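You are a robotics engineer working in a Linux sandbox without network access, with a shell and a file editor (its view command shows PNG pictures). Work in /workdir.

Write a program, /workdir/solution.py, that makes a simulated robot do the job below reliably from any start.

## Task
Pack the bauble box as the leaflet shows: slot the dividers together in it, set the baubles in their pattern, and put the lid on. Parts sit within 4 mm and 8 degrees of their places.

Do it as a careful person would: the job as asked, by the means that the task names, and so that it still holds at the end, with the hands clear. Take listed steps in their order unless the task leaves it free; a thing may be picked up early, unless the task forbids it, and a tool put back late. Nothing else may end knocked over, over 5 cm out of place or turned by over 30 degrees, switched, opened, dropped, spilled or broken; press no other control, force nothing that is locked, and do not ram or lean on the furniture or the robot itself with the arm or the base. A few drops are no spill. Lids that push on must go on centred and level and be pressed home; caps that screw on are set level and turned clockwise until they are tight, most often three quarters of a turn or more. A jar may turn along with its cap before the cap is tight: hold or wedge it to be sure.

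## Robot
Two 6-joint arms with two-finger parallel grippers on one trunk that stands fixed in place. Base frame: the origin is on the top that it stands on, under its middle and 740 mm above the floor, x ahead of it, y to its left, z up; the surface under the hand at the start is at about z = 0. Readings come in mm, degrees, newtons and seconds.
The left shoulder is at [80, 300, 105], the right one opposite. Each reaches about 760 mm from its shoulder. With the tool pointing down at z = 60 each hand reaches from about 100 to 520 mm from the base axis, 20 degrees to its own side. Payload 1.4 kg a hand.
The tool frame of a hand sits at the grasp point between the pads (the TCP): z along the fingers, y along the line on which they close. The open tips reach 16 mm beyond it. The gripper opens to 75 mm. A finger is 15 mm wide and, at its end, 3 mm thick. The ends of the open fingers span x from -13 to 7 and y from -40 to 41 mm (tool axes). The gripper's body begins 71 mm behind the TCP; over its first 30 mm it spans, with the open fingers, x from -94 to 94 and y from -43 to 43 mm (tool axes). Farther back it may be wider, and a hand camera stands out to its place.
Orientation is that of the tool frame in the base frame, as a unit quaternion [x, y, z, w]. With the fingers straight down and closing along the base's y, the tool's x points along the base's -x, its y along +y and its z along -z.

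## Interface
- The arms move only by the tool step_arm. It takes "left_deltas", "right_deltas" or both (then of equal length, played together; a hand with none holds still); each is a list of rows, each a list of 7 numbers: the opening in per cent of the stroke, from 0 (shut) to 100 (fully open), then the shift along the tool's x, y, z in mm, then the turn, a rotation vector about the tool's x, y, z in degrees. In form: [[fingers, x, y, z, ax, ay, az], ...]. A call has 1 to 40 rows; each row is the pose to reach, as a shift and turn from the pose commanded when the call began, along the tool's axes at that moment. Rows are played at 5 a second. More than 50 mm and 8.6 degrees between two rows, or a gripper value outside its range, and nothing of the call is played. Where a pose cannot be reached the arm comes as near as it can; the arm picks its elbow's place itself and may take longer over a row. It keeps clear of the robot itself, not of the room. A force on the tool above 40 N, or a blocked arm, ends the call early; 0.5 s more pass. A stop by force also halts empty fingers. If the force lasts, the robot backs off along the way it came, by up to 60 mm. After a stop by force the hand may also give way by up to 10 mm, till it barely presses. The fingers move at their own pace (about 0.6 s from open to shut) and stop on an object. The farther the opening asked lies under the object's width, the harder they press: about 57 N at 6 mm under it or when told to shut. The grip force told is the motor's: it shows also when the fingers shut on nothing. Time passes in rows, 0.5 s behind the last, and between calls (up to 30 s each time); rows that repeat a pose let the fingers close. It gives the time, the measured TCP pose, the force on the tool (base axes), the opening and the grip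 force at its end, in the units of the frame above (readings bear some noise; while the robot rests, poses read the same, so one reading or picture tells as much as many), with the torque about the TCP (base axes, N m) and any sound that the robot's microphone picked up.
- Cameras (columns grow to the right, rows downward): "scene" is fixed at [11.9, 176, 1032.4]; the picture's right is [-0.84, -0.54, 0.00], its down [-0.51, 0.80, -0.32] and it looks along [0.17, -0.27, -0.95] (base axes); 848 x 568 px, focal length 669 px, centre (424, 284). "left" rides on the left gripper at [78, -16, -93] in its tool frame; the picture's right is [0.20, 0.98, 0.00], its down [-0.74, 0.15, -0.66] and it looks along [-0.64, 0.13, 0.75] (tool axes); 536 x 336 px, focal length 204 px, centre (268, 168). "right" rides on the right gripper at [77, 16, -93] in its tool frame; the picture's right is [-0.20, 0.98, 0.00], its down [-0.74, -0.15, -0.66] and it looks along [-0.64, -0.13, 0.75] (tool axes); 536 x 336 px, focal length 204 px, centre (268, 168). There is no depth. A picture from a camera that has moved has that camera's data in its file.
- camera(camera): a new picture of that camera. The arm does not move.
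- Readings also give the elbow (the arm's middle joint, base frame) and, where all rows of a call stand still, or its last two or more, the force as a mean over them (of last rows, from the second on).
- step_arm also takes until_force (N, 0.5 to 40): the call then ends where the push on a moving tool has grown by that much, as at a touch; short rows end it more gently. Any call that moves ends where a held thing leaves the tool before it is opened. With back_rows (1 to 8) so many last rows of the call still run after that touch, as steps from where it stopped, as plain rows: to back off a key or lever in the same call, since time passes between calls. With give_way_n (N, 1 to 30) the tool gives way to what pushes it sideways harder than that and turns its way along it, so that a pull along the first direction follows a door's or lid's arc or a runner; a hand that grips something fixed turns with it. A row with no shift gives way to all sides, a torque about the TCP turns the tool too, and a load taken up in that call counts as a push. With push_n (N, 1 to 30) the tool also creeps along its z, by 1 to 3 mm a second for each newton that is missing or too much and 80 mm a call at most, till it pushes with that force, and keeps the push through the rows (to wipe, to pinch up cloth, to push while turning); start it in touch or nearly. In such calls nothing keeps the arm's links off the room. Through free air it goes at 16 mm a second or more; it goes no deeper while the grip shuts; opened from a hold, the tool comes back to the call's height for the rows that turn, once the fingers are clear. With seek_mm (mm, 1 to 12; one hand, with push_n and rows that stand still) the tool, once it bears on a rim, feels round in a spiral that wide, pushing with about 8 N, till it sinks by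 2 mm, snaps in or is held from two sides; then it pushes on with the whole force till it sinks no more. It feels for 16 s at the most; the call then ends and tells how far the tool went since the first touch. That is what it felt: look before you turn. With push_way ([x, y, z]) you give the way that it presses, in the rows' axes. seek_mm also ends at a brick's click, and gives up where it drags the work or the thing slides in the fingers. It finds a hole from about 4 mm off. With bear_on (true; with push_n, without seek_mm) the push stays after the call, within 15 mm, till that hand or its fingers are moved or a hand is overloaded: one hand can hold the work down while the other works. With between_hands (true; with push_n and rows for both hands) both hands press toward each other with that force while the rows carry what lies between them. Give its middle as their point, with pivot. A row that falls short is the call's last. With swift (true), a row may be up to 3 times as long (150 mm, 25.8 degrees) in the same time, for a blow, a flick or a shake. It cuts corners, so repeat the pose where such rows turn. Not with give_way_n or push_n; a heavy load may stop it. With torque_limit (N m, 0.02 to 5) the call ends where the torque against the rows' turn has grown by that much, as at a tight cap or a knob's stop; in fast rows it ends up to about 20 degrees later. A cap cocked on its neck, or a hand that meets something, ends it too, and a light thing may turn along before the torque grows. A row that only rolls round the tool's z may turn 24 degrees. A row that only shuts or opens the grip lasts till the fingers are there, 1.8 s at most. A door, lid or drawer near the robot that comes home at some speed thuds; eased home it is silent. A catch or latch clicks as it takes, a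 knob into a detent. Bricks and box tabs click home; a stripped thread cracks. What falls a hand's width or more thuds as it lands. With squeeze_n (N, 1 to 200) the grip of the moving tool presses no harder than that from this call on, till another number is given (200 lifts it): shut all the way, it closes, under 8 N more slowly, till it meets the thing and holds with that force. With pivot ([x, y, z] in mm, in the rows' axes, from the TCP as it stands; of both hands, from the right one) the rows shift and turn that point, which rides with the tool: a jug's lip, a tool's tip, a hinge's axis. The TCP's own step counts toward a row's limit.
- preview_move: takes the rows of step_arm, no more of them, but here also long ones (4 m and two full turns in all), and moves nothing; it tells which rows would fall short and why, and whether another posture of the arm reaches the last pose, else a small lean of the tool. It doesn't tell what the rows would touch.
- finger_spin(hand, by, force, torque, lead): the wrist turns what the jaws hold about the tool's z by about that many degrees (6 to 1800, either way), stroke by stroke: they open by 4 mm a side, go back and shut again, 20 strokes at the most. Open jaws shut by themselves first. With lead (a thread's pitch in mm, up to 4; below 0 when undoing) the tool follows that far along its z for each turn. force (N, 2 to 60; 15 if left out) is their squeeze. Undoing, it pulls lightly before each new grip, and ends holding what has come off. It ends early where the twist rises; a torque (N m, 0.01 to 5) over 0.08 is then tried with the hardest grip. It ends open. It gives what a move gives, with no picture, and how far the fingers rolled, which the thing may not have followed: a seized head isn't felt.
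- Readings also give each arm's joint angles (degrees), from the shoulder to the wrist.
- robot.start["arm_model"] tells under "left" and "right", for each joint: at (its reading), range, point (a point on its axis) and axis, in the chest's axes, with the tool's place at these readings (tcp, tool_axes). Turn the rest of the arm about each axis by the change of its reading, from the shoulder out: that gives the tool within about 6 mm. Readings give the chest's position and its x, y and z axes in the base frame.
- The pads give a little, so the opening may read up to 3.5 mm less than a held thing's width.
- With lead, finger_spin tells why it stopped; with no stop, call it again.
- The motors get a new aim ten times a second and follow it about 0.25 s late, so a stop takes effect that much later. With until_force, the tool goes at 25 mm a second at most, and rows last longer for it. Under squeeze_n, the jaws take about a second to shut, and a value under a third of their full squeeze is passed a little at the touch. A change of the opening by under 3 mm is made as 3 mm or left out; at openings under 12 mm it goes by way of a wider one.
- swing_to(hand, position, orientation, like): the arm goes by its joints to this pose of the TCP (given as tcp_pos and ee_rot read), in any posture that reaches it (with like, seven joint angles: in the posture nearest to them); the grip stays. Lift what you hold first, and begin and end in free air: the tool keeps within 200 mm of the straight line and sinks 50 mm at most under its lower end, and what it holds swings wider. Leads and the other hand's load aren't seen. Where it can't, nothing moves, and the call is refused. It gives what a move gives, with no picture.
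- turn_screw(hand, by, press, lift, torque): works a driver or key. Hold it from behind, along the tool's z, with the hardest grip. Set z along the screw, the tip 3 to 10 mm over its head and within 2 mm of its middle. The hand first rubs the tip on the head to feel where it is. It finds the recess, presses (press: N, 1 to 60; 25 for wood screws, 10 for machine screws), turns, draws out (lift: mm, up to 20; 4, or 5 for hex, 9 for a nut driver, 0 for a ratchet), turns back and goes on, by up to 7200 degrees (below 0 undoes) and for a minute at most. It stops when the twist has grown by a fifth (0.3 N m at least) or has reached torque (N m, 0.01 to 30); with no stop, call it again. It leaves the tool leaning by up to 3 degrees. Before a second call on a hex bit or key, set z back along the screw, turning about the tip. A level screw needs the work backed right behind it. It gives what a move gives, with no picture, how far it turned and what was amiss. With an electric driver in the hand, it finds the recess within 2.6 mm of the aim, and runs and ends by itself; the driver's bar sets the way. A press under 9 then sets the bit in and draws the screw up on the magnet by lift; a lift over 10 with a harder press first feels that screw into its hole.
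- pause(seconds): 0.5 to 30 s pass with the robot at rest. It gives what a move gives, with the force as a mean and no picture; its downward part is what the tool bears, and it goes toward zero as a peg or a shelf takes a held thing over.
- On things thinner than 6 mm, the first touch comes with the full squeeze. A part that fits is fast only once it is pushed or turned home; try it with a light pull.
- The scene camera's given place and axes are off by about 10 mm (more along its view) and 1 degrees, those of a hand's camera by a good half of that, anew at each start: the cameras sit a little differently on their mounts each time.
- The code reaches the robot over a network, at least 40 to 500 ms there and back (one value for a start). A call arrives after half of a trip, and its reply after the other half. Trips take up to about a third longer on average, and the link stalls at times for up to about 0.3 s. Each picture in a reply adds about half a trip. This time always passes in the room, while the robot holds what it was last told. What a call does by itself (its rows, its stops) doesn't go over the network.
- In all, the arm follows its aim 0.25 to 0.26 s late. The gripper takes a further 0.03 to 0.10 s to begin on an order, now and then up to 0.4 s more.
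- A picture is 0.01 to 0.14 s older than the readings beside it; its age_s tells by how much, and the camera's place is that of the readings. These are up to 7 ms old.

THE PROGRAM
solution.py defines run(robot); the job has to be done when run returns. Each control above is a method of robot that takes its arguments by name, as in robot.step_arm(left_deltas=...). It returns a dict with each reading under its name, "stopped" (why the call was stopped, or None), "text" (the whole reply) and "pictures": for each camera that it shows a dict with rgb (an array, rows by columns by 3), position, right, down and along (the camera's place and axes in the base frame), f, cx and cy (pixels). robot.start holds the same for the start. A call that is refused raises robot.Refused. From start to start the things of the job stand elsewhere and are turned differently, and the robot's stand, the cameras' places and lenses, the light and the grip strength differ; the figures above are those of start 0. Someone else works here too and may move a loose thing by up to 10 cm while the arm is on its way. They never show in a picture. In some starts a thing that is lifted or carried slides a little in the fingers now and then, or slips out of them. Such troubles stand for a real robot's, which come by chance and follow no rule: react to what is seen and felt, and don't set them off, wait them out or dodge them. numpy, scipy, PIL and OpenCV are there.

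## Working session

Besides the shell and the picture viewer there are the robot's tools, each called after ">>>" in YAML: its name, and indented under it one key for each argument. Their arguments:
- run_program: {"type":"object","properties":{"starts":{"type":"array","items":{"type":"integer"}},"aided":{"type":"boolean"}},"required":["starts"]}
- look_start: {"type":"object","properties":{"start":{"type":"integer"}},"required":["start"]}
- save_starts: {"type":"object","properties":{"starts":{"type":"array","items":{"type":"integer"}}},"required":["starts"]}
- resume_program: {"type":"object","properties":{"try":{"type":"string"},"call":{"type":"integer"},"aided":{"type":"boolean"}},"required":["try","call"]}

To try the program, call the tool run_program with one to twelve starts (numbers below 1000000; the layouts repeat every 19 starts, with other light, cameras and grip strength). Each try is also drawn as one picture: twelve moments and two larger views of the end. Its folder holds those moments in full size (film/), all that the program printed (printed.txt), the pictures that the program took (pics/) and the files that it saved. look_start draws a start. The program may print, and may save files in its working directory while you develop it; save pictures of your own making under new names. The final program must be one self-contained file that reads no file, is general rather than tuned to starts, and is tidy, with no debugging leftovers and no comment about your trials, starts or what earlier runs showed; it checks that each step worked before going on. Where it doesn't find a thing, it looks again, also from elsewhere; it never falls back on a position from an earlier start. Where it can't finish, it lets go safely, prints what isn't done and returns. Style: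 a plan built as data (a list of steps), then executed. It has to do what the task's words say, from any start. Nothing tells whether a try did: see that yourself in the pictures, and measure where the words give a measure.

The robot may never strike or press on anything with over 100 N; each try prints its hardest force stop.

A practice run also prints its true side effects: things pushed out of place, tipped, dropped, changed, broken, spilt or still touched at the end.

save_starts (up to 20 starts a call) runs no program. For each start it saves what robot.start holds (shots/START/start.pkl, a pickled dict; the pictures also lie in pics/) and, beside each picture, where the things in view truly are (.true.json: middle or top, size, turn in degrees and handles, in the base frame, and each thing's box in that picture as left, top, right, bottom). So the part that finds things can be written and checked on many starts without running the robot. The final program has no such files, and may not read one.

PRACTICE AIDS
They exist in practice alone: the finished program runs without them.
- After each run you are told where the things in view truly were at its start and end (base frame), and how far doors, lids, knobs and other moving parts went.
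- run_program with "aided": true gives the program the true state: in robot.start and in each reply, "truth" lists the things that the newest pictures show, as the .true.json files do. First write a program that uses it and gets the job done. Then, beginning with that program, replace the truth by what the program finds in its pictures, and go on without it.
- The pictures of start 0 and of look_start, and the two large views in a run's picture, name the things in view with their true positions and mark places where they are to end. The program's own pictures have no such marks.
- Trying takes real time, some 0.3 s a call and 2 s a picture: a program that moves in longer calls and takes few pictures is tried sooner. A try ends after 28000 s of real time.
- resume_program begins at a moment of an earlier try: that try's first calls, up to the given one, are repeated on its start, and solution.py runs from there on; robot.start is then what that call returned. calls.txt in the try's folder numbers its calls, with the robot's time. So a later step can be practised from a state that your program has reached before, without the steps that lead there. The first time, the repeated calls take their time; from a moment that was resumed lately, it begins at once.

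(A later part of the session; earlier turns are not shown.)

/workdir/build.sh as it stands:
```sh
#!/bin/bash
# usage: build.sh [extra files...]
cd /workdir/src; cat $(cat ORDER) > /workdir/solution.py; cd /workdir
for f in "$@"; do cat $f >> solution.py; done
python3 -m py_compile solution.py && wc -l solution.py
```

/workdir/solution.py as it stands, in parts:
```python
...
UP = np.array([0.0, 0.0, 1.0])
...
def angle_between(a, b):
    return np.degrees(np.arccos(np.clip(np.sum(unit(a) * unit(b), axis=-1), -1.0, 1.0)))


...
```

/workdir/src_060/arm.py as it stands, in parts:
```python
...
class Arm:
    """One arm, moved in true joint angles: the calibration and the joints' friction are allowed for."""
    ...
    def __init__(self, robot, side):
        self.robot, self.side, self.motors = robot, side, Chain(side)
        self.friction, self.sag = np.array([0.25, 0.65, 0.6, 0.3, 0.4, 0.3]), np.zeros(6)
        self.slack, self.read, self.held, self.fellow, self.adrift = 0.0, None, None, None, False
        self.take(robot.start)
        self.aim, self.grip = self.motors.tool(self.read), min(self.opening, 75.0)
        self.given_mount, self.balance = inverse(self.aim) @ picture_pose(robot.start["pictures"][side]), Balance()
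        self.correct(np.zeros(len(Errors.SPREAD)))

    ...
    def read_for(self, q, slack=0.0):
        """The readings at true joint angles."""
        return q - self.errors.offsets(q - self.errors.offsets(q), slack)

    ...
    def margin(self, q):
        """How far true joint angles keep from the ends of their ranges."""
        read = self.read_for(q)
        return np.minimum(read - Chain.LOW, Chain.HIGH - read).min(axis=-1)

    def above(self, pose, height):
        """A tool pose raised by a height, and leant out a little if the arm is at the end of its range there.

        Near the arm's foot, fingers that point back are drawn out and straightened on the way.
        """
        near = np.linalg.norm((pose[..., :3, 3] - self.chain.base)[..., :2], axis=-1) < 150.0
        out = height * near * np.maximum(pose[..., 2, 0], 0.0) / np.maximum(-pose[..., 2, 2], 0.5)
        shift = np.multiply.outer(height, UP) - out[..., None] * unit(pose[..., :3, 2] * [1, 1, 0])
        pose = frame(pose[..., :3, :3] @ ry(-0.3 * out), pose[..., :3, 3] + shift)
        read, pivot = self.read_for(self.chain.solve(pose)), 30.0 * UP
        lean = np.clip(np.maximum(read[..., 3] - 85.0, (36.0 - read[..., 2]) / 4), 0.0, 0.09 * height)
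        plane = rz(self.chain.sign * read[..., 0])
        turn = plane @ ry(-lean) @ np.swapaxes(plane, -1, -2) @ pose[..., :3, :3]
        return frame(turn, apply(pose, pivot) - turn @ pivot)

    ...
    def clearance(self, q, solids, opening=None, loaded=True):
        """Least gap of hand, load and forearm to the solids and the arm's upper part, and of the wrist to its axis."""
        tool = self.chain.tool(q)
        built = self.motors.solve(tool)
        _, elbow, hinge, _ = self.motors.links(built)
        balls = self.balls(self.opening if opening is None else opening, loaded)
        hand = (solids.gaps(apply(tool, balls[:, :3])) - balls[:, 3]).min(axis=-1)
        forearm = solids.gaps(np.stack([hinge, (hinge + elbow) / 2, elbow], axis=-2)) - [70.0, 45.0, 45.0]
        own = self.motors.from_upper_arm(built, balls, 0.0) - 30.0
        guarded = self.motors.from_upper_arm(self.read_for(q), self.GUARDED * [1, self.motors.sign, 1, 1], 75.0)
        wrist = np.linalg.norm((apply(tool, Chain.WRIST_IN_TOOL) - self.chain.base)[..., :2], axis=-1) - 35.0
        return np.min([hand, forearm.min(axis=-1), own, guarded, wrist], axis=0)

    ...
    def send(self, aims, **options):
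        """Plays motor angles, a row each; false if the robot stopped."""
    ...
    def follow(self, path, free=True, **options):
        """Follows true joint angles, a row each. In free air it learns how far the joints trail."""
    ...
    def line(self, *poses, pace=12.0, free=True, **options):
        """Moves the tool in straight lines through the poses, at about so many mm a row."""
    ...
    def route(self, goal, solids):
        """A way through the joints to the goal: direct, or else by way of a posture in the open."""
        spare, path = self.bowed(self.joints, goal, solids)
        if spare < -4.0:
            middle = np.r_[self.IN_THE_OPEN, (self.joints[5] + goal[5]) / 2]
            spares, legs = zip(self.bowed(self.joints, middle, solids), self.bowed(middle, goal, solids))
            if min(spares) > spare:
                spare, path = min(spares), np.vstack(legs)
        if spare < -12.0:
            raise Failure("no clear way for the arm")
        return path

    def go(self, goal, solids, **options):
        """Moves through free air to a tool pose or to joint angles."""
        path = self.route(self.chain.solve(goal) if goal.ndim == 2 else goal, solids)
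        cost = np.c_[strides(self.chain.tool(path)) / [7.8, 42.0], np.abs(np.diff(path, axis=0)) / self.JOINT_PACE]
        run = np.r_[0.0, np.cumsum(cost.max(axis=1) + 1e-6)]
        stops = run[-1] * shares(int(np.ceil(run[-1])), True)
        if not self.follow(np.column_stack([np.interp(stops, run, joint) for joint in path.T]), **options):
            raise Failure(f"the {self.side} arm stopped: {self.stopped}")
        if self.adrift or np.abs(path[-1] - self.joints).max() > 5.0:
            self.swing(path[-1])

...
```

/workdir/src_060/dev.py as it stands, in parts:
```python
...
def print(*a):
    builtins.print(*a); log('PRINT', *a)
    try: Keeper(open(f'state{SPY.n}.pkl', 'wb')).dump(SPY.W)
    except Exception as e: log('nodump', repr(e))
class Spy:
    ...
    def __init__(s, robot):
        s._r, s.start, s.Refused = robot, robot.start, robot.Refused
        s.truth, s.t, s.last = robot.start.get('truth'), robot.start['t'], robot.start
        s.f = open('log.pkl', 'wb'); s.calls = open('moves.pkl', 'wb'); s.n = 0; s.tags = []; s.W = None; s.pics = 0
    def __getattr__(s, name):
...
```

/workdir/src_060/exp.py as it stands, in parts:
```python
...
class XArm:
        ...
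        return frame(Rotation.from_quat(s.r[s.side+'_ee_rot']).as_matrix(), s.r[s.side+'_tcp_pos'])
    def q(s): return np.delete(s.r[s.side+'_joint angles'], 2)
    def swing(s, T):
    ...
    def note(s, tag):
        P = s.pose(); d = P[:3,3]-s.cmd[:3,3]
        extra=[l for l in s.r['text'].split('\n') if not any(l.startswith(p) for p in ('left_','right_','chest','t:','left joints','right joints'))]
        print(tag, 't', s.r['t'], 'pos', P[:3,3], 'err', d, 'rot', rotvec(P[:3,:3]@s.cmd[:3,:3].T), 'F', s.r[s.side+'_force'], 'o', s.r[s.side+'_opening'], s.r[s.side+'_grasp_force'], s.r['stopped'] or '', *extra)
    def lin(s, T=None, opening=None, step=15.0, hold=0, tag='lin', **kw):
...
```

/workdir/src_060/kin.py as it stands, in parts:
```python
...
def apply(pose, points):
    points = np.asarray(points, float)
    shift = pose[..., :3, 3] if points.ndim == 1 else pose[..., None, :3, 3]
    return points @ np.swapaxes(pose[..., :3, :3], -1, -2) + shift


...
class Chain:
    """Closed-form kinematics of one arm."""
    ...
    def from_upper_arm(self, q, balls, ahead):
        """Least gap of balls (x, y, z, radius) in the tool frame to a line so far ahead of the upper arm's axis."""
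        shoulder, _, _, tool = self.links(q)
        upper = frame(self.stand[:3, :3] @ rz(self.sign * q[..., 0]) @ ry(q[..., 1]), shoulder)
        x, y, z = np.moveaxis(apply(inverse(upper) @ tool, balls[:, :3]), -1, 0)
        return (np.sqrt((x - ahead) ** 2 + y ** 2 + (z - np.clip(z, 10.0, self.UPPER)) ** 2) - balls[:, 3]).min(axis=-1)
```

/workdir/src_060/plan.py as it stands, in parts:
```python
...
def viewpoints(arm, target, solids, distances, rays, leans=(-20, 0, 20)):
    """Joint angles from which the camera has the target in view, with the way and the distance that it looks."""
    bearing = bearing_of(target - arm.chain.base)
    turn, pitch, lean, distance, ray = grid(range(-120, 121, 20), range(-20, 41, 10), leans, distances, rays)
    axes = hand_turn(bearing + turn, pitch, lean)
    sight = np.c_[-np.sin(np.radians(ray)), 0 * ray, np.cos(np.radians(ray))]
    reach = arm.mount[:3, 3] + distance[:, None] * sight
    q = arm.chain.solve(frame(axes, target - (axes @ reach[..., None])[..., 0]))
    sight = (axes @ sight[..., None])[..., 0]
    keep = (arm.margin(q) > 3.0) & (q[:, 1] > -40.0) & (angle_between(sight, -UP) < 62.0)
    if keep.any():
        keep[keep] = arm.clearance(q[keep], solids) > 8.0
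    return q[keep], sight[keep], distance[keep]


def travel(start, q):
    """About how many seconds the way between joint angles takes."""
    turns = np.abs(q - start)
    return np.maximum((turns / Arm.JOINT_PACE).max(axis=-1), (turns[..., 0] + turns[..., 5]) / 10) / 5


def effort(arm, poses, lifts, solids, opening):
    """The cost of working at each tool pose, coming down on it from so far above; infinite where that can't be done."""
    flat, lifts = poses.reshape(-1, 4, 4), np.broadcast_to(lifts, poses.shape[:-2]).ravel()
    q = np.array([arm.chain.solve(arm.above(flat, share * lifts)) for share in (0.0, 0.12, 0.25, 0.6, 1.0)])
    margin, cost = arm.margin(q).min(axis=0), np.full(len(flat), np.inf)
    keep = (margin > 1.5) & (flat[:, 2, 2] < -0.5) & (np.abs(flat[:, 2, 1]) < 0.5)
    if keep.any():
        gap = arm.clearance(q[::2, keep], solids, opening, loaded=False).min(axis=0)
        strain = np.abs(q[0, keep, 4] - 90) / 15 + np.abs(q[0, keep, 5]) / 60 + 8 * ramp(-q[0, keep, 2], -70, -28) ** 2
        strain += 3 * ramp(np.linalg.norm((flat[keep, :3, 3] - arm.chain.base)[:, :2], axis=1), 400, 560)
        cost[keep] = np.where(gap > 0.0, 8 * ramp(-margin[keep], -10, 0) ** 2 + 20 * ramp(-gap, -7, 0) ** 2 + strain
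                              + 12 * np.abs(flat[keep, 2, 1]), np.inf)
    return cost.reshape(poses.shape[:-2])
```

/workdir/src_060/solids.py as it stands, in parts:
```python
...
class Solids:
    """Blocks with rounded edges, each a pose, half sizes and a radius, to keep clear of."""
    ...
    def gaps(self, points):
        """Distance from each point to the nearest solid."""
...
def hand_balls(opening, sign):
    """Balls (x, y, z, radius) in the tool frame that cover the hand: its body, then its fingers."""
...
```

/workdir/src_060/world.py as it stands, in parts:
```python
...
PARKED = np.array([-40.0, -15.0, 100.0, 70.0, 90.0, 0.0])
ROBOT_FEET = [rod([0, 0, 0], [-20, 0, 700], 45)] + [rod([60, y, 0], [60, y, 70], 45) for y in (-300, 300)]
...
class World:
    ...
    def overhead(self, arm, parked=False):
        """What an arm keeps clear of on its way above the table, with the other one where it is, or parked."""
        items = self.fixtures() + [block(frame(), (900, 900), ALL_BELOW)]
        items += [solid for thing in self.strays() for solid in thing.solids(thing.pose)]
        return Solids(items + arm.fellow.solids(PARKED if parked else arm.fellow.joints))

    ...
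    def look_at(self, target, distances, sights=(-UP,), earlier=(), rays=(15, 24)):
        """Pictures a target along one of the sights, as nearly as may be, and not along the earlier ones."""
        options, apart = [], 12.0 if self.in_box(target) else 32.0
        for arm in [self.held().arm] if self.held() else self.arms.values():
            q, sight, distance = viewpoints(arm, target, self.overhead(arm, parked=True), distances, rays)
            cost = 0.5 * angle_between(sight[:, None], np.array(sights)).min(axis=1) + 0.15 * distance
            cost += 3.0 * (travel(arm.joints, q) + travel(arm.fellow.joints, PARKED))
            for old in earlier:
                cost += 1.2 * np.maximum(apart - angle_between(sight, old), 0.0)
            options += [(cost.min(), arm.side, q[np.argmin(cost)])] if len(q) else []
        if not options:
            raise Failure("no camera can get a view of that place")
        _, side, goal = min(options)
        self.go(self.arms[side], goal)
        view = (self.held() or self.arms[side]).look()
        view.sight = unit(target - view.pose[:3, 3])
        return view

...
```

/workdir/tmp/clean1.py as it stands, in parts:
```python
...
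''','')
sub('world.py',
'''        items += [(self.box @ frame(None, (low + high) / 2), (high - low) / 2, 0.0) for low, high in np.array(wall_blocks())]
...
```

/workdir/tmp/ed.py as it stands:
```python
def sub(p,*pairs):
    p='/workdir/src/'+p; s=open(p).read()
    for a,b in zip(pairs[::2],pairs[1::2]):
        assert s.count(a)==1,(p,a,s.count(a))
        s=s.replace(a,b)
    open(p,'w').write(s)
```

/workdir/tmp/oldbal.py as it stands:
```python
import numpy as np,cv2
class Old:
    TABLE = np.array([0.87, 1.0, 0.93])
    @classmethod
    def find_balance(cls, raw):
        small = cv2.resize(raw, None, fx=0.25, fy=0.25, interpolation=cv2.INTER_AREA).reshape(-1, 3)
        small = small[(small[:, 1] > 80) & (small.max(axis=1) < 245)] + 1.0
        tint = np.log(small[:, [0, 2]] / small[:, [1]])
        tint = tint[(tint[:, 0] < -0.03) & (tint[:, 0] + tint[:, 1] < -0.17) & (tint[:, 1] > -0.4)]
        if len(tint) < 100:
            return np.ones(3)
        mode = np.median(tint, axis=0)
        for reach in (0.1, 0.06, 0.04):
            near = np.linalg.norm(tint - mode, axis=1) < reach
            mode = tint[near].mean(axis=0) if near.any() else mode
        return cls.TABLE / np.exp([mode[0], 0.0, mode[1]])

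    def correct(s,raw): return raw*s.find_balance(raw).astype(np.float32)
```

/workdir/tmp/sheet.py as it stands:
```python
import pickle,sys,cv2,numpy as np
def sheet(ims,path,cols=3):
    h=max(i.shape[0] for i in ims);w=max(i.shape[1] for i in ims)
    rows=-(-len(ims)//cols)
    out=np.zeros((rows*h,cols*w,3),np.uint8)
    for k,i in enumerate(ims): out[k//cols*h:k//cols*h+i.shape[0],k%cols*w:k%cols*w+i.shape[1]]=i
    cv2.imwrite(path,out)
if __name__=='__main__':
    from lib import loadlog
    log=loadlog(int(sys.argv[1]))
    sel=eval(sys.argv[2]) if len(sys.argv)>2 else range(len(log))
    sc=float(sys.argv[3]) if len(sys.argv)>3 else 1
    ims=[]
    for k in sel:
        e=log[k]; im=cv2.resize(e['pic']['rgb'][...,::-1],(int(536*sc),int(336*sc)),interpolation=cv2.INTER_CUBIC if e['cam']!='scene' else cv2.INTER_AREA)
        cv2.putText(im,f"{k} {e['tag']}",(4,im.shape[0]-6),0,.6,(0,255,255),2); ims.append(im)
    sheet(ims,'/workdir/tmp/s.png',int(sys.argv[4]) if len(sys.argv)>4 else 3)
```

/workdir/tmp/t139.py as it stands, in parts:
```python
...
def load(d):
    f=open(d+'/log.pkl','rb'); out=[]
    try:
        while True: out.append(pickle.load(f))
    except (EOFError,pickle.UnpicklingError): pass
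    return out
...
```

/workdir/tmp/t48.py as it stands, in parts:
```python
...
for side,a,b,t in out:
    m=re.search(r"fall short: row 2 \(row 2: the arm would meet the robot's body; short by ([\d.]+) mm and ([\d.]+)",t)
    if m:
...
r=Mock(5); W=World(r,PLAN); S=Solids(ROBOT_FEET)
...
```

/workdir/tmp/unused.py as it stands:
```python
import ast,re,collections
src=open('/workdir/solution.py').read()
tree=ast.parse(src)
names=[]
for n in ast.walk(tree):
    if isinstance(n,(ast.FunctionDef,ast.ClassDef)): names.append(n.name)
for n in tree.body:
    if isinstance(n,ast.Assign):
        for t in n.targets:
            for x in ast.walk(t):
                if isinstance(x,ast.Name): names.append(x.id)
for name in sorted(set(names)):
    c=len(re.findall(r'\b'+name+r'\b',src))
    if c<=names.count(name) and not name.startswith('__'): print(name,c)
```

```bash
cd /workdir/tmp; cat t48.py | head -50; cat > t130.py <<'E'
from lib import *
import glob,pickle
def terms(side,q,opening):
    m=Chain(side); q=np.array(q,float)
    g=[m.from_upper_arm(q,(Arm.GUARDED*[1,m.sign,1,1])[i:i+1],75.0) for i in range(4)]
    own=m.from_upper_arm(q,hand_balls(opening,m.sign),0.0)-30
    tool=m.tool(q); b=hand_balls(opening,m.sign)
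    feet=(Solids(ROBOT_FEET).gaps(apply(tool,b[:,:3]))-b[:,3]).min()
    return np.round(g,1), round(float(own),1), round(float(feet),1)
seen=set()
for f in sorted(glob.glob('../runs/*/moves.pkl')):
    if not open(f.replace('moves.pkl','dev.txt')).read().count('meet the robot'): continue
    F=open(f,'rb')
    while True:
        try: n,name,tag,kw,r=pickle.load(F)
        except EOFError: break
        except Exception as e: print(e); break
        if 'meet the robot' in r['text']:
            side='right' if 'right hand out' in r['text'] else 'left'
            q=np.delete(r[side+'_joint angles'],2)
            print(f.split('/')[2],n,tag,side,q,r[side+'_opening'],terms(side,q,r[side+'_opening']),r['text'].split('short by')[1][:8])
print(terms('right',[-72.5,-33.9,132.7,83.6,61.2,-45.8],50))
E
python3 t130.py
```

```text
from mock import *
import re, collections
out=pickle.load(open('../runs/015_start5/prev.pkl','rb'))
print(collections.Counter(re.sub(r'[\d.]+','N',o[3].split(';')[0]) for o in out))
D=[]
for side,a,b,t in out:
    m=re.search(r"fall short: row 2 \(row 2: the arm would meet the robot's body; short by ([\d.]+) mm and ([\d.]+)",t)
    if m:
        way=unit(a[:3,3]-b[:3,3]); D.append((side,moved(b,way*float(m[1])),float(m[1]),float(m[2]),way,True))
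    elif 'every row' in t: D.append((side,b,0,0,unit(a[:3,3]-b[:3,3]),False))
print(len(D),np.percentile([d[3] for d in D],[50,80,90,95,99]))
pickle.dump(D,open('bound.pkl','wb'))
r=Mock(5); W=World(r,PLAN); S=Solids(ROBOT_FEET)
for side in W.arms:
    a=W.arms[side]; a.chain=a.motors
    q=np.array([a.motors.solve(d[1]) for d in D if d[0]==side and d[5] and d[3]<1]); c=a.clearance(q,S,50)
    print(side,len(q),np.percentile(c,[1,5,25,50,75,95,99]))Traceback (most recent call last):
  File "/workdir/tmp/t130.py", line 12, in <module>
    if not open(f.replace('moves.pkl','dev.txt')).read().count('meet the robot'): continue
           ~~~~^^^^^^^^^^^^^^^^^^^^^^^^^^^^^^^^^^
FileNotFoundError: [Errno 2] No such file or directory: '../runs/009_start12/dev.txt'
```

```bash
cd /workdir/tmp; sed -i "s/    if not open(f.replace/    if not os.path.exists(f.replace('moves.pkl','dev.txt')) or not open(f.replace/" t130.py; sed -i '2s/.*/import glob,pickle,os/' t130.py; python3 t130.py; ls t49*.py t50*.py; cat t49.py | head -50
```

```text
035_start1018 139 pick/come_down right [-52.6  -3.8 139.5  67.5  82.8  14.3] 49.7 (array([ 9.2, 15.8,  6.3, 26.2]), 14.2, 0.9)  3.0 mm 
035_start1037 149 pick/come_down right [-44.  -12.  143.4  64.4  85.5  14.2] 49.5 (array([ 4.5,  4.8, 10. , 18.3]), 4.8, -0.2)  4.0 mm 
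035_start1037 150 pick/come_down right [-44.  -12.  143.4  64.4  85.5  14.3] 49.5 (array([ 4.7,  4.8,  9.9, 18.3]), 5.0, -0.2)  8.0 mm 
035_start1037 151 pick/come_down right [-44.  -12.  143.5  64.4  85.5  14.3] 49.5 (array([ 4.6,  4.4,  9.9, 18.1]), 4.8, -0.6)  7.0 mm 
035_start68 138 pick/come_down right [-53.2  -3.6 139.2  67.6  82.6  14.2] 49.6 (array([ 9.6, 16.9,  6.8, 27.2]), 14.8, 1.7)  5.0 mm 
043_start104 149 pick/come_down right [ 45.8 -34.9 143.2  62.8  93.5  16.9] 21.3 (array([ 5.5,  8.7, 16.8, 19.1]), 4.6, 32.8)  5.0 mm 
043_start104 150 pick/come_down right [ 45.8 -34.9 143.2  62.8  93.5  16.9] 21.3 (array([ 5.5,  8.7, 16.8, 19.1]), 4.6, 32.8)  8.0 mm 
043_start104 151 pick/come_down right [ 45.8 -34.9 143.2  62.8  93.5  16.9] 21.3 (array([ 5.5,  8.7, 16.8, 19.1]), 4.6, 32.8)  10.0 mm
043_start106 157 pick/come_down right [-52.5  -4.  139.4  67.5  82.9  14.7] 49.7 (array([ 9.9, 16.2,  6.3, 26.7]), 15.2, 1.6)  3.0 mm 
047_start124 480 put_down/come_down right [ 100.1  -11.1  147.4   31.4  135.1 -103.1] 36.9 (array([106.4,  63. , 148.5,  82.6]), 108.6, 0.4)  8.0 mm 
047_start125 179 pick/come_down right [-52.4  -3.9 139.6  67.4  82.7  14.8] 50.0 (array([ 9.9, 15.5,  5.9, 26.4]), 15.1, 1.3)  6.0 mm 
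048_start125 179 pick/come_down right [-44.2 -12.7 143.6  64.1  85.4  14.3] 50.0 (array([ 4.6,  4.6, 10.5, 18.5]), 4.9, 0.3)  4.0 mm 
048_start125 180 pick/come_down right [-44.2 -12.7 143.6  64.1  85.4  14.3] 50.0 (array([ 4.6,  4.6, 10.5, 18.5]), 4.9, 0.3)  7.0 mm 
048_start125 181 pick/come_down right [-44.2 -12.7 143.6  64.1  85.4  14.3] 50.0 (array([ 4.6,  4.6, 10.5, 18.5]), 4.9, 0.3)  8.0 mm 
054_start125 205 pick/come_down right [-44.4 -13.  143.5  64.2  85.4  13.9] 50.0 (array([ 4.1,  4.8, 10.5, 18.3]), 4.1, 0.6)  6.0 mm 
054_start125 206 pick/come_down right [-44.3 -13.  143.5  64.1  85.4  13.9] 50.0 (array([ 4.1,  5. , 10.8, 18.5]), 4.2, 0.9)  10.0 mm
054_start125 207 pick/come_down right [-44.3 -13.  143.5  64.1  85.4  13.9] 50.0 (array([ 4.1,  5. , 10.8, 18.5]), 4.2, 0.9)  9.0 mm 
2111_l 167 pick/come_down right [-43.5 -12.2 143.9  63.7  85.4  14.4] 49.6 (array([ 4.7,  4.2, 11.3, 18.6]), 4.6, -0.1)  4.0 mm 
3518_l 139 pick/come_down right [-52.6  -3.8 139.5  67.5  82.8  14.3] 49.7 (array([ 9.2, 15.8,  6.3, 26.2]), 14.2, 0.9)  3.0 mm 
3537_l 149 pick/come_down right [-44.  -12.  143.4  64.4  85.5  14.2] 49.5 (array([ 4.5,  4.8, 10. , 18.3]), 4.8, -0.2)  4.0 mm 
3537_l 150 pick/come_down right [-44.  -12.  143.4  64.4  85.5  14.3] 49.5 (array([ 4.7,  4.8,  9.9, 18.3]), 5.0, -0.2)  8.0 mm 
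3537_l 151 pick/come_down right [-44.  -12.  143.5  64.4  85.5  14.3] 49.5 (array([ 4.6,  4.4,  9.9, 18.1]), 4.8, -0.6)  7.0 mm 
3568_l 138 pick/come_down right [-53.2  -3.6 139.2  67.6  82.6  14.2] 49.6 (array([ 9.6, 16.9,  6.8, 27.2]), 14.8, 1.7)  5.0 mm 
4304_l 149 pick/come_down right [ 45.8 -34.9 143.2  62.8  93.5  16.9] 21.3 (array([ 5.5,  8.7, 16.8, 19.1]), 4.6, 32.8)  5.0 mm 
4304_l 150 pick/come_down right [ 45.8 -34.9 143.2  62.8  93.5  16.9] 21.3 (array([ 5.5,  8.7, 16.8, 19.1]), 4.6, 32.8)  8.0 mm 
4304_l 151 pick/come_down right [ 45.8 -34.9 143.2  62.8  93.5  16.9] 21.3 (array([ 5.5,  8.7, 16.8, 19.1]), 4.6, 32.8)  10.0 mm
4306_l 157 pick/come_down right [-52.5  -4.  139.4  67.5  82.9  14.7] 49.7 (array([ 9.9, 16.2,  6.3, 26.7]), 15.2, 1.6)  3.0 mm 
4724_l 480 put_down/come_down right [ 100.1  -11.1  147.4   31.4  135.1 -103.1] 36.9 (array([106.4,  63. , 148.5,  82.6]), 108.6, 0.4)  8.0 mm 
4725_l 179 pick/come_down right [-52.4  -3.9 139.6  67.4  82.7  14.8] 50.0 (array([ 9.9, 15.5,  5.9, 26.4]), 15.1, 1.3)  6.0 mm 
916_start5 140 do/inspect right [-17.7 -51.3 129.8  84.7  98.2  23.1] 18.6 (array([22.8, 24.2, 17.4, 24.6]), 26.0, 40.4)  6.0 mm 
916_start5 142 do/inspect right [-15.9 -50.8 130.2  84.5  99.1  25.1] 18.6 (array([24.3, 23.2, 16.1, 23.9]), 25.9, 39.7)  4.0 mm 
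916_start5 143 do/inspect right [-16.5 -51.4 130.2  84.5  98.7  24.4] 18.6 (array([23.6, 23.2, 16.2, 23.8]), 25.6, 39.7)  5.0 mm 
916_start5 144 do/inspect right [-17.  -51.4 130.1  84.9  99.2  23.9] 18.6 (array([22.6, 22.9, 16.9, 22.9]), 24.9, 39.0)  4.0 mm 
916_start5 145 do/inspect right [-17.8 -51.2 130.1  84.6  99.   24.3] 18.6 (array([23.4, 23.4, 16.7, 23.7]), 25.8, 39.9)  6.0 mm 
916_start5 146 do/inspect right [-16.9 -51.5 130.3  84.5  98.9  24.4] 18.6 (array([23.3, 22.8, 16.1, 23.3]), 25.4, 39.4)  4.0 mm 
916_start5 147 do/inspect right [-17.8 -50.9 130.   84.6  98.7  23.1] 18.6 (array([22.2, 23.7, 17.5, 23.7]), 26.1, 40.1)  7.0 mm 
920_start11 167 pick/come_down right [-43.5 -12.2 143.9  63.7  85.4  14.4] 49.6 (array([ 4.7,  4.2, 11.3, 18.6]), 4.6, -0.1)  4.0 mm 
(array([ 9.9, 21. , 23.2, 13.6]), 8.8, 55.3)
t49.py
t50.py
from mock import *
from scipy.optimize import least_squares
D=pickle.load(open('bound.pkl','rb'))
mir=int(sys.argv[1]); K=int(sys.argv[2])
def prep(D,back=0):
    out=[]
    for side,p,_,_,way,hit in D:
        p=moved(p,way*back); ch=Chain(side); q=ch.solve(p); sh,el,hi,tool=ch.links(q)
        inv=inverse(tool); m=np.array([1,-1 if (side=='left' and mir) else 1,1])
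        up=unit(el-sh); lat=rz(ch.sign*q[0])[:,1]; fr=np.cross(lat,up)
        out.append([apply(inv,ch.base*[1,1,0])*m,inv[:3,:3]@UP*m,apply(inv,sh)*m,inv[:3,:3]@up*m,inv[:3,:3]@fr*m,apply(inv,hi)*m])
    return np.array(out)
X=prep(D); hit=np.array([d[5] for d in D]); left=np.array([d[0]=='left' for d in D])
XF=prep(D,25)
def seg(P,a,u,t0,t1):
    t=np.clip(np.sum((P-a[:,None])*u[:,None],-1),t0,t1); return np.linalg.norm(P-a[:,None]-t[...,None]*u[:,None],axis=-1)
def parts(v,X):
    B=v[8:].reshape(-1,4); P=np.broadcast_to(B[:,:3],(len(X),len(B),3))
    col=seg(P,X[:,0],X[:,1],0,v[0])-v[1]
    up=seg(P,X[:,2]+v[2]*X[:,4],X[:,3],v[3],264)-v[7]
    sh=np.linalg.norm(P-(X[:,2]+v[4]*X[:,4]+v[5]*X[:,3])[:,None],axis=-1)-v[6]
    return np.stack([col,up,sh],-1)-B[:,3][None,:,None]
def gap(v,X): return parts(v,X).min(axis=(1,2))
def res(v,v0):
    g=gap(v,X); return np.r_[np.where(hit,g,np.minimum(g,0)),np.minimum(gap(v,XF),0),0.05*(v-v0)]
best=None; rng=np.random.default_rng(0)
base=np.array([[85,16,-117,24],[-44,0,-166,44],[-44,0,-110,44],[-44,0,-60,44],[-10,30,-10,15],[-10,-30,-10,15],[-50,50,-80,20],[-50,-50,-80,20],[42,0,-125,16],[-85,0,-80,16],[0,30,-40,10],[0,-30,-40,10]],float)[:K]
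for k in range(6):
    v0=np.r_[60,55,20,0,20,10,45,35,base.ravel()]; v=v0+rng.normal(0,9,len(v0))*(k>0)
    lo=np.r_[0,20,-40,-60,-40,-60,20,15,np.tile([-200,-200,-300,0],len(base))]; hi=np.r_[110,90,70,150,70,150,90,70,np.tile([200,200,100,130],len(base))]
    r=least_squares(res,np.clip(v,lo+1,hi-1),args=(v0,),bounds=(lo,hi),loss='soft_l1',f_scale=3,max_nfev=50)
    if best is None or r.cost<best.cost: best=r
v=best.x; g=gap(v,X)
print(best.cost,v[:8]); P=parts(v,X)[hit]; w=np.unravel_index(P.reshape(len(P),-1).argmin(1),P.shape[1:])
for i,b in enumerate(v[8:].reshape(-1,4)): print(b.round(0),[int(((w[0]==i)&(w[1]==j)).sum()) for j in range(3)])
for m in (hit&~left,hit&left): print(np.percentile(g[m],[1,5,25,50,75,95,99]))
Q=np.array([Chain(d[0]).solve(d[1]) for d in D]); 
for i in np.argsort(-g*hit)[:14]: print(D[i][0],Q[i].round(0),round(g[i]),(D[i][1][:3,3]-Chain(D[i][0]).base*[1,1,0]).round(0),D[i][2])
```

```bash
cd /workdir/tmp; python3 - <<'E'
from ed import sub
sub('arm.py', '''        self.slack, self.read, self.held, self.fellow, self.adrift = 0.0, None, None, None, False
''', '''        self.slack, self.read, self.held, self.fellow, self.adrift, self.balked = 0.0, None, None, None, False, []
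''')
sub('arm.py', '''    def above(self, pose, height):
''', '''    def guard_gap(self, q):
        """About how far the hand keeps from where the robot stops it, lest it meet its own arm."""
        return self.motors.from_upper_arm(self.read_for(q), self.GUARDED * [1, self.motors.sign, 1, 1], 75.0)

    def untried(self, q):
        """Whether joint angles differ from all the goals that the arm didn't get to."""
        return np.all([np.abs(q - goal).max(axis=-1) > 9.0 for goal in self.balked], axis=0)

    def above(self, pose, height):
''')
sub('arm.py', '''        guarded = self.motors.from_upper_arm(self.read_for(q), self.GUARDED * [1, self.motors.sign, 1, 1], 75.0)
''', '')
sub('arm.py', "own, guarded, wrist]", "own, self.guard_gap(q), wrist]")
sub('arm.py', '''        if spare < -12.0:
            raise''', '''        if spare < -12.0:
            self.balked.append(goal)
            raise''')
sub('arm.py', '''path.T]), **options):
            raise''', '''path.T]), **options):
            self.balked.append(path[-1])
            raise''')
sub('plan.py', "keep = (arm.margin(q) > 3.0) & (q[:, 1] > -40.0) & (angle_between(sight, -UP) < 62.0)", "keep = (arm.margin(q) > 3.0) & (q[:, 1] > -40.0) & (angle_between(sight, -UP) < 62.0) & arm.untried(q)")
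sub('plan.py', "(np.abs(flat[:, 2, 1]) < 0.5)\n", "(np.abs(flat[:, 2, 1]) < 0.5) & arm.untried(q[-1])\n")
sub('world.py', '''            cost += 3.0 * (travel(arm.joints, q) + travel(arm.fellow.joints, PARKED))
''', '''            cost += 3.0 * (travel(arm.joints, q) + travel(arm.fellow.joints, PARKED))
            cost += 2.0 * np.maximum(20.0 - arm.guard_gap(q), 0.0)
''')
E
cd ..; ./build.sh; awk 'length>120' solution.py; python3 tmp/unused.py; cd tmp; time python3 t44.py "[0,5,8,11]"; grep -n "options" ../src/*.py | grep -v "options +=\|options.append\|min(options" 
```

```text
2555 solution.py
0 [ 242. -104.] rL6 rL5 gR5 gR5 sR4 gR0 ~gR4 gR0 gR1 gR0 rR0 rR0 rR0 rR0 pL4 t 519 pics 88 cpu 20
5 [352.  47.] rL3 rL4 gR6 gR10 ~sR54 ~sR6 sR1 gR2 gR1 gR1 gR2 rR2 rR1 rR1 rR4 pL2 t 576 pics 93 cpu 18
8 [350. 145.] rL3 rL3 gL12 gR14 sL2 gL1 gL0 gL0 gR4 rL1 rL4 rL2 rR2 pL1 t 535 pics 83 cpu 12
11 [261.  35.] rL3 rL3 gR5 gR6 ~sR4 sR0 gR1 gR0 gR1 gR0 ~rR56 ~rR5 rR1 rR0 rR0 ~rR56 ~rR6 rR1 pL1 t 651 pics 110 cpu 46
../src/arm.py:121:    def send(self, aims, **options):
../src/arm.py:134:            self.take(self.robot.step_arm(**{f"{self.side}_deltas": rows.tolist()}, **options))
../src/arm.py:143:    def follow(self, path, free=True, **options):
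../src/arm.py:151:        done = self.send(aims, **options)
../src/arm.py:158:    def line(self, *poses, pace=12.0, free=True, **options):
../src/arm.py:169:        return self.follow(path, free, **options)
../src/arm.py:211:    def go(self, goal, solids, **options):
../src/arm.py:217:        if not self.follow(np.column_stack([np.interp(stops, run, joint) for joint in path.T]), **options):
../src/arm.py:223:    def set_grip(self, opening, **options):
../src/arm.py:228:            self.send([here], **options)
../src/dev.py:4:np.set_printoptions(precision=1, suppress=True, linewidth=200)
../src/exp.py:41:np.set_printoptions(precision=1, suppress=True, linewidth=200)
../src/hands.py:64:    start, options, jaws = bauble.pose, [], ROUND_THE_BALL
../src/hands.py:76:    return sorted((option for option in options if np.isfinite(option[0].cost)), key=lambda option: option[0].cost)
../src/world.py:105:    def go(self, arm, goal, **options):
../src/world.py:108:        arm.go(goal, self.overhead(arm), **options)
../src/world.py:112:        options, apart = [], 12.0 if self.in_box(target) else 32.0
../src/world.py:121:        if not options:
real	1m38.657s
user	1m50.478s
sys	0m2.774s
```

```bash
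cd /workdir/tmp; python3 - <<'E'
from ed import sub
sub('arm.py', "def follow(self, path, free=True, **options):", "def follow(self, path, free=True):")
sub('arm.py', "done = self.send(aims, **options)", "done = self.send(aims)")
sub('arm.py', "def line(self, *poses, pace=12.0, free=True, **options):", "def line(self, *poses, pace=12.0, free=True):")
sub('arm.py', "return self.follow(path, free, **options)", "return self.follow(path, free)")
sub('arm.py', "def go(self, goal, solids, **options):", "def go(self, goal, solids):")
sub('arm.py', "for joint in path.T]), **options):", "for joint in path.T])):")
sub('world.py', "def go(self, arm, goal, **options):", "def go(self, arm, goal):")
sub('world.py', "arm.go(goal, self.overhead(arm), **options)", "arm.go(goal, self.overhead(arm))")
E
cd ..; grep -n "until_force\|push_n\|give_way" src/{arm,hands,things,world,job,plan}.py; grep -n "\.line(\|\.go(\|\.follow(" src/{arm,hands,things,world,job,plan}.py | grep "=" | grep -v "pace=\|free=" ; ./build.sh src/dev.py; sed -i 's/cost += 2.0 \* np.maximum(20.0 - arm.guard_gap/cost -= 3.0 * np.maximum(20.0 - arm.guard_gap/' solution.py; grep -n "guard_gap" solution.py
```

```text
2685 solution.py
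1124:    def guard_gap(self, q):
1161:        return np.min([hand, forearm.min(axis=-1), own, self.guard_gap(q), wrist], axis=0)
1848:            cost -= 3.0 * np.maximum(20.0 - arm.guard_gap(q), 0.0)
```

>>> run_program:
  starts: [328,24]
  aided: true

```text
start 328: the program ran to its end; ended at 896 s after 591 calls; force stops 0; side effects: none; picture: runs/062_start328/film.png
truly, at the start (base frame, mm): bauble box middle [352.0, 47.0, 27.0], turned 83.0 degrees; red divider middle [416.0, 294.0, 26.0], turned -91.0 degrees; red divider middle [464.0, 293.0, 26.0], turned -91.0 degrees; green divider middle [412.0, -220.0, 26.0], turned -90.0 degrees; green divider middle [460.0, -220.0, 26.0], turned -90.0 degrees; silver bauble middle [135.0, -336.0, 17.0], turned -61.0 degrees; gold bauble middle [164.0, -188.0, 21.0], turned 59.0 degrees; gold bauble middle [230.0, -220.0, 33.0], turned -90.0 degrees; gold bauble middle [354.0, -284.0, 33.0], turned -90.0 degrees; gold bauble middle [292.0, -156.0, 33.0], turned -90.0 degrees; red bauble middle [292.0, -220.0, 33.0], turned -90.0 degrees; red bauble middle [354.0, -156.0, 33.0], turned -90.0 degrees; red bauble middle [292.0, -284.0, 33.0], turned -90.0 degrees; red bauble middle [354.0, -220.0, 33.0], turned -90.0 degrees; window lid middle [267.0, 263.0, 37.0], turned 86.0 degrees; parts board middle [344.0, 296.0, 8.0], turned -91.0 degrees
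truly, at the end (base frame, mm): bauble box middle [348.0, 54.0, 27.0], turned 83.0 degrees; red divider middle [371.0, 51.0, 24.0], turned 83.0 degrees; red divider middle [325.0, 57.0, 24.0], turned -97.0 degrees; green divider middle [345.0, 31.0, 24.0], turned 173.0 degrees; green divider middle [351.0, 77.0, 24.0], turned 173.0 degrees; silver bauble middle [349.0, 55.0, 25.0], turned 64.0 degrees; gold bauble middle [301.0, 61.0, 25.0], turned 103.0 degrees; gold bauble middle [344.0, 10.0, 25.0], turned -68.0 degrees; gold bauble middle [394.0, 49.0, 25.0], turned -48.0 degrees; gold bauble middle [353.0, 101.0, 25.0], turned -36.0 degrees; red bauble middle [297.0, 12.0, 25.0], turned -57.0 degrees; red bauble middle [308.0, 108.0, 25.0], turned -46.0 degrees; red bauble middle [401.0, 94.0, 25.0], turned -37.0 degrees; red bauble middle [389.0, 2.0, 25.0], turned -47.0 degrees; window lid middle [348.0, 54.0, 58.0], turned 83.0 degrees; parts board middle [344.0, 296.0, 8.0], turned -91.0 degrees
silver bauble in the middle: the right arm stopped: out of reach
The box is packed.
end t 896.1 pics 115

start 24: the program ran to its end; ended at 1008 s after 524 calls; force stops 0; side effects: none; picture: runs/062_start24/film.png
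truly, at the start (base frame, mm): bauble box middle [352.0, 47.0, 27.0], turned 83.0 degrees; red divider middle [416.0, 294.0, 26.0], turned -91.0 degrees; red divider middle [464.0, 293.0, 26.0], turned -91.0 degrees; green divider middle [412.0, -220.0, 26.0], turned -90.0 degrees; green divider middle [460.0, -220.0, 26.0], turned -90.0 degrees; silver bauble middle [135.0, -336.0, 17.0], turned -61.0 degrees; gold bauble middle [164.0, -188.0, 21.0], turned 59.0 degrees; gold bauble middle [230.0, -220.0, 33.0], turned -90.0 degrees; gold bauble middle [354.0, -284.0, 33.0], turned -90.0 degrees; gold bauble middle [292.0, -156.0, 33.0], turned -90.0 degrees; red bauble middle [292.0, -220.0, 33.0], turned -90.0 degrees; red bauble middle [354.0, -156.0, 33.0], turned -90.0 degrees; red bauble middle [292.0, -284.0, 33.0], turned -90.0 degrees; red bauble middle [354.0, -220.0, 33.0], turned -90.0 degrees; window lid middle [267.0, 263.0, 37.0], turned 86.0 degrees; parts board middle [344.0, 296.0, 8.0], turned -91.0 degrees
truly, at the end (base frame, mm): bauble box middle [347.0, 52.0, 27.0], turned 83.0 degrees; red divider middle [369.0, 49.0, 24.0], turned 83.0 degrees; red divider middle [324.0, 55.0, 24.0], turned -97.0 degrees; green divider middle [343.0, 29.0, 24.0], turned 172.0 degrees; green divider middle [349.0, 74.0, 24.0], turned 172.0 degrees; silver bauble middle [347.0, 52.0, 25.0], turned 112.0 degrees; gold bauble middle [299.0, 59.0, 25.0], turned 93.0 degrees; gold bauble middle [341.0, 7.0, 25.0], turned -58.0 degrees; gold bauble middle [392.0, 46.0, 25.0], turned -48.0 degrees; gold bauble middle [354.0, 100.0, 25.0], turned -68.0 degrees; red bauble middle [294.0, 12.0, 25.0], turned -56.0 degrees; red bauble middle [306.0, 105.0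, 25.0], turned -37.0 degrees; red bauble middle [399.0, 94.0, 25.0], turned -28.0 degrees; red bauble middle [388.0, 0.0, 25.0], turned -57.0 degrees; window lid middle [347.0, 51.0, 58.0], turned 82.0 degrees; parts board middle [344.0, 296.0, 8.0], turned -91.0 degrees
The box is packed.
end t 1007.5 pics 108
```

```bash
cd /workdir; grep -n "!\|PRINT\|STEP\|pick\|relay\|roll_back" runs/062_start328/dev.txt | cut -c1-190 | head -70; ./build.sh; cp solution.py tmp/solution_063.py; rm -rf src_063; cp -r src src_063; grep -n "guard_gap" solution.py; awk 'length>120' solution.py; python3 tmp/unused.py; python3 -c "import solution"; cat tmp/check_end.py
```

```text
27: 114.2 #45 p15   pick None left the red divider cost 3 rel 5 open 1.4 [-2.1 19.5 86.8 74.4 95.1 86.5]
38: 155.8 #76 p18 STEP red divider in the first guides None
44: 173.7 #87 p21   pick None left the red divider cost 4 rel 0 open 1.7 [  5.5  31.2  70.9  79.2  90.  -85.8]
55: 211.9 #118 p24 STEP red divider in the second guides None
61: 237.0 #133 p27   pick None right the green divider cost 8 rel 15 open 1.4 [ 11.2  23.4  81.4  73.2  75.2 -78.3]
72: 275.2 #162 p30 STEP green divider in the first notches None
78: 291.7 #174 p33   pick None right the green divider cost 14 rel 30 open 1.4 [  4.5  34.   67.4  76.9  60.3 -84.7]
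89: 332.6 #203 p36 STEP green divider in the second notches None
92: 344.9 #208 p38    ! None right hand out of reach, approached as far as the arm can: row 12 (row 12: the arm would meet the robot's body; short by 4.0 mm and 1.0 degrees)
94: 344.9 #208 p38 STEP silver bauble in the middle EXC
95: 344.9 #208 p38 PRINT silver bauble in the middle: the right arm stopped: out of reach
105: 384.5 #232 p44   pick None right the silver bauble cost 183 rel 138 open 36.7 [-34.9 -11.5 126.5  77.6  87.7  15.3]
109: 400.4 #241 p45   relay True
116: 425.4 #255 p49   pick None right the silver bauble cost 42 rel 72 open 36.1 [ 23.3  17.4 101.6  80.6  76.6  30.8]
120: 438.9 #264 p50   relay True
127: 465.6 #280 p54   pick None right the silver bauble cost 6 rel 29 open 35.8 [ 28.3  -1.5 113.8  68.2  89.8  58.3]
131: 477.0 #287 p55   relay True
138: 498.5 #300 p59   pick None right the silver bauble cost 2 rel 20 open 8.1 [ 37.1 -16.7 120.1  56.9  88.6  -2.7]
145: 518.3 #315 p61 STEP silver bauble in the middle None
151: 541.4 #329 p64   pick None left the gold bauble cost 4 rel 25 open 8.1 [61.6 42.2 49.8 63.5 87.5  2.8]
156: 557.8 #343 p66 STEP gold bauble at the first side None
162: 577.7 #356 p69   pick None right the gold bauble cost 2 rel 15 open 7.6 [ 42.7 -27.4 125.8  68.4  95.2  22. ]
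169: 598.0 #372 p71 STEP gold bauble at the second side None
175: 620.5 #388 p74   pick None right the gold bauble cost 1 rel 15 open 8.1 [ 23.8 -19.2 121.2  63.1  90.8   4. ]
180: 641.6 #405 p76 STEP gold bauble at the third side None
186: 661.0 #417 p79   pick None right the gold bauble cost 2 rel 21 open 7.6 [  3.7  -0.8 107.7  53.1  91.3   3.4]
192: 681.8 #433 p81 STEP gold bauble at the fourth side None
198: 699.6 #446 p84   pick None right the red bauble cost 3 rel 22 open 7.8 [ 25.    6.2 100.6  53.5  91.3   4.7]
206: 718.6 #460 p86 STEP red bauble in the first corner None
212: 736.9 #473 p89   pick None right the red bauble cost 1 rel 11 open 7.8 [ 18.3  -1.5 107.4  64.5  89.6  -1.5]
218: 754.0 #486 p91 STEP red bauble in the second corner None
224: 772.9 #501 p94   pick None right the red bauble cost 1 rel 16 open 7.8 [ 14.6   6.3 100.1  58.9  91.    4.2]
231: 790.3 #514 p96 STEP red bauble in the third corner None
237: 806.8 #526 p99   pick None right the red bauble cost 6 rel 28 open 7.3 [  6.3 -27.4 130.5  44.9  93.9   4.9]
244: 829.9 #544 p101 STEP red bauble in the fourth corner None
262: 873.5 #576 p113   pick None left the pink lid cost 2 rel 10 open 22.7 [ 10.2 -12.9 111.9  71.9  89.7  -4.1]
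269: 892.3 #590 p115 STEP pink lid on the box None
270: 896.1 #591 p115 PRINT The box is packed.
2555 solution.py
1124:    def guard_gap(self, q):
1161:        return np.min([hand, forearm.min(axis=-1), own, self.guard_gap(q), wrist], axis=0)
1848:            cost += 2.0 * np.maximum(20.0 - arm.guard_gap(q), 0.0)
import re,sys,numpy as np
def check(name,line):
    items=[(m.group(1).strip(),np.array(eval(m.group(2))),float(m.group(3))) for m in re.finditer(r'([a-z ]+) middle (\[[^\]]+\]), turned (-?[\d.]+)',line)]
    box=[i for i in items if i[0]=='bauble box'][0]; a=np.radians(box[2]); R=np.array([[np.cos(a),np.sin(a)],[-np.sin(a),np.cos(a)]])
    worst={}; cells=set(); zs={}; ang=0
    for n,p,t in items:
        q=R@(p-box[1])[:2]
        if n.endswith('bauble'):
            c=np.round(q/47); e=np.linalg.norm(q-47*c); cells.add(tuple(c))
            assert {'silver bauble':0,'gold bauble':1,'red bauble':2}[n]==np.abs(c).sum(),(name,n,c)
        elif n=='red divider': e=np.hypot(q[0],abs(q[1])-23.5); ang=max(ang,abs((t-box[2]+90)%180-90))
        elif n=='green divider': e=np.hypot(q[1],abs(q[0])-23.5); ang=max(ang,abs((t-box[2])%180-90))
        elif n=='window lid': e=np.linalg.norm(q); ang=max(ang,abs((t-box[2]+45)%90-45))
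        else: continue
        k=n.split()[-1]; worst[k]=max(worst.get(k,0),e); zs.setdefault(k,set()).add(p[2])
    print(name,len(cells),{k:round(v,1) for k,v in worst.items()},{k:sorted(map(float,v)) for k,v in zs.items()},'yaw',ang)
for l in open(sys.argv[1]):
    if l.strip(): check(*l.split(':',1))
```

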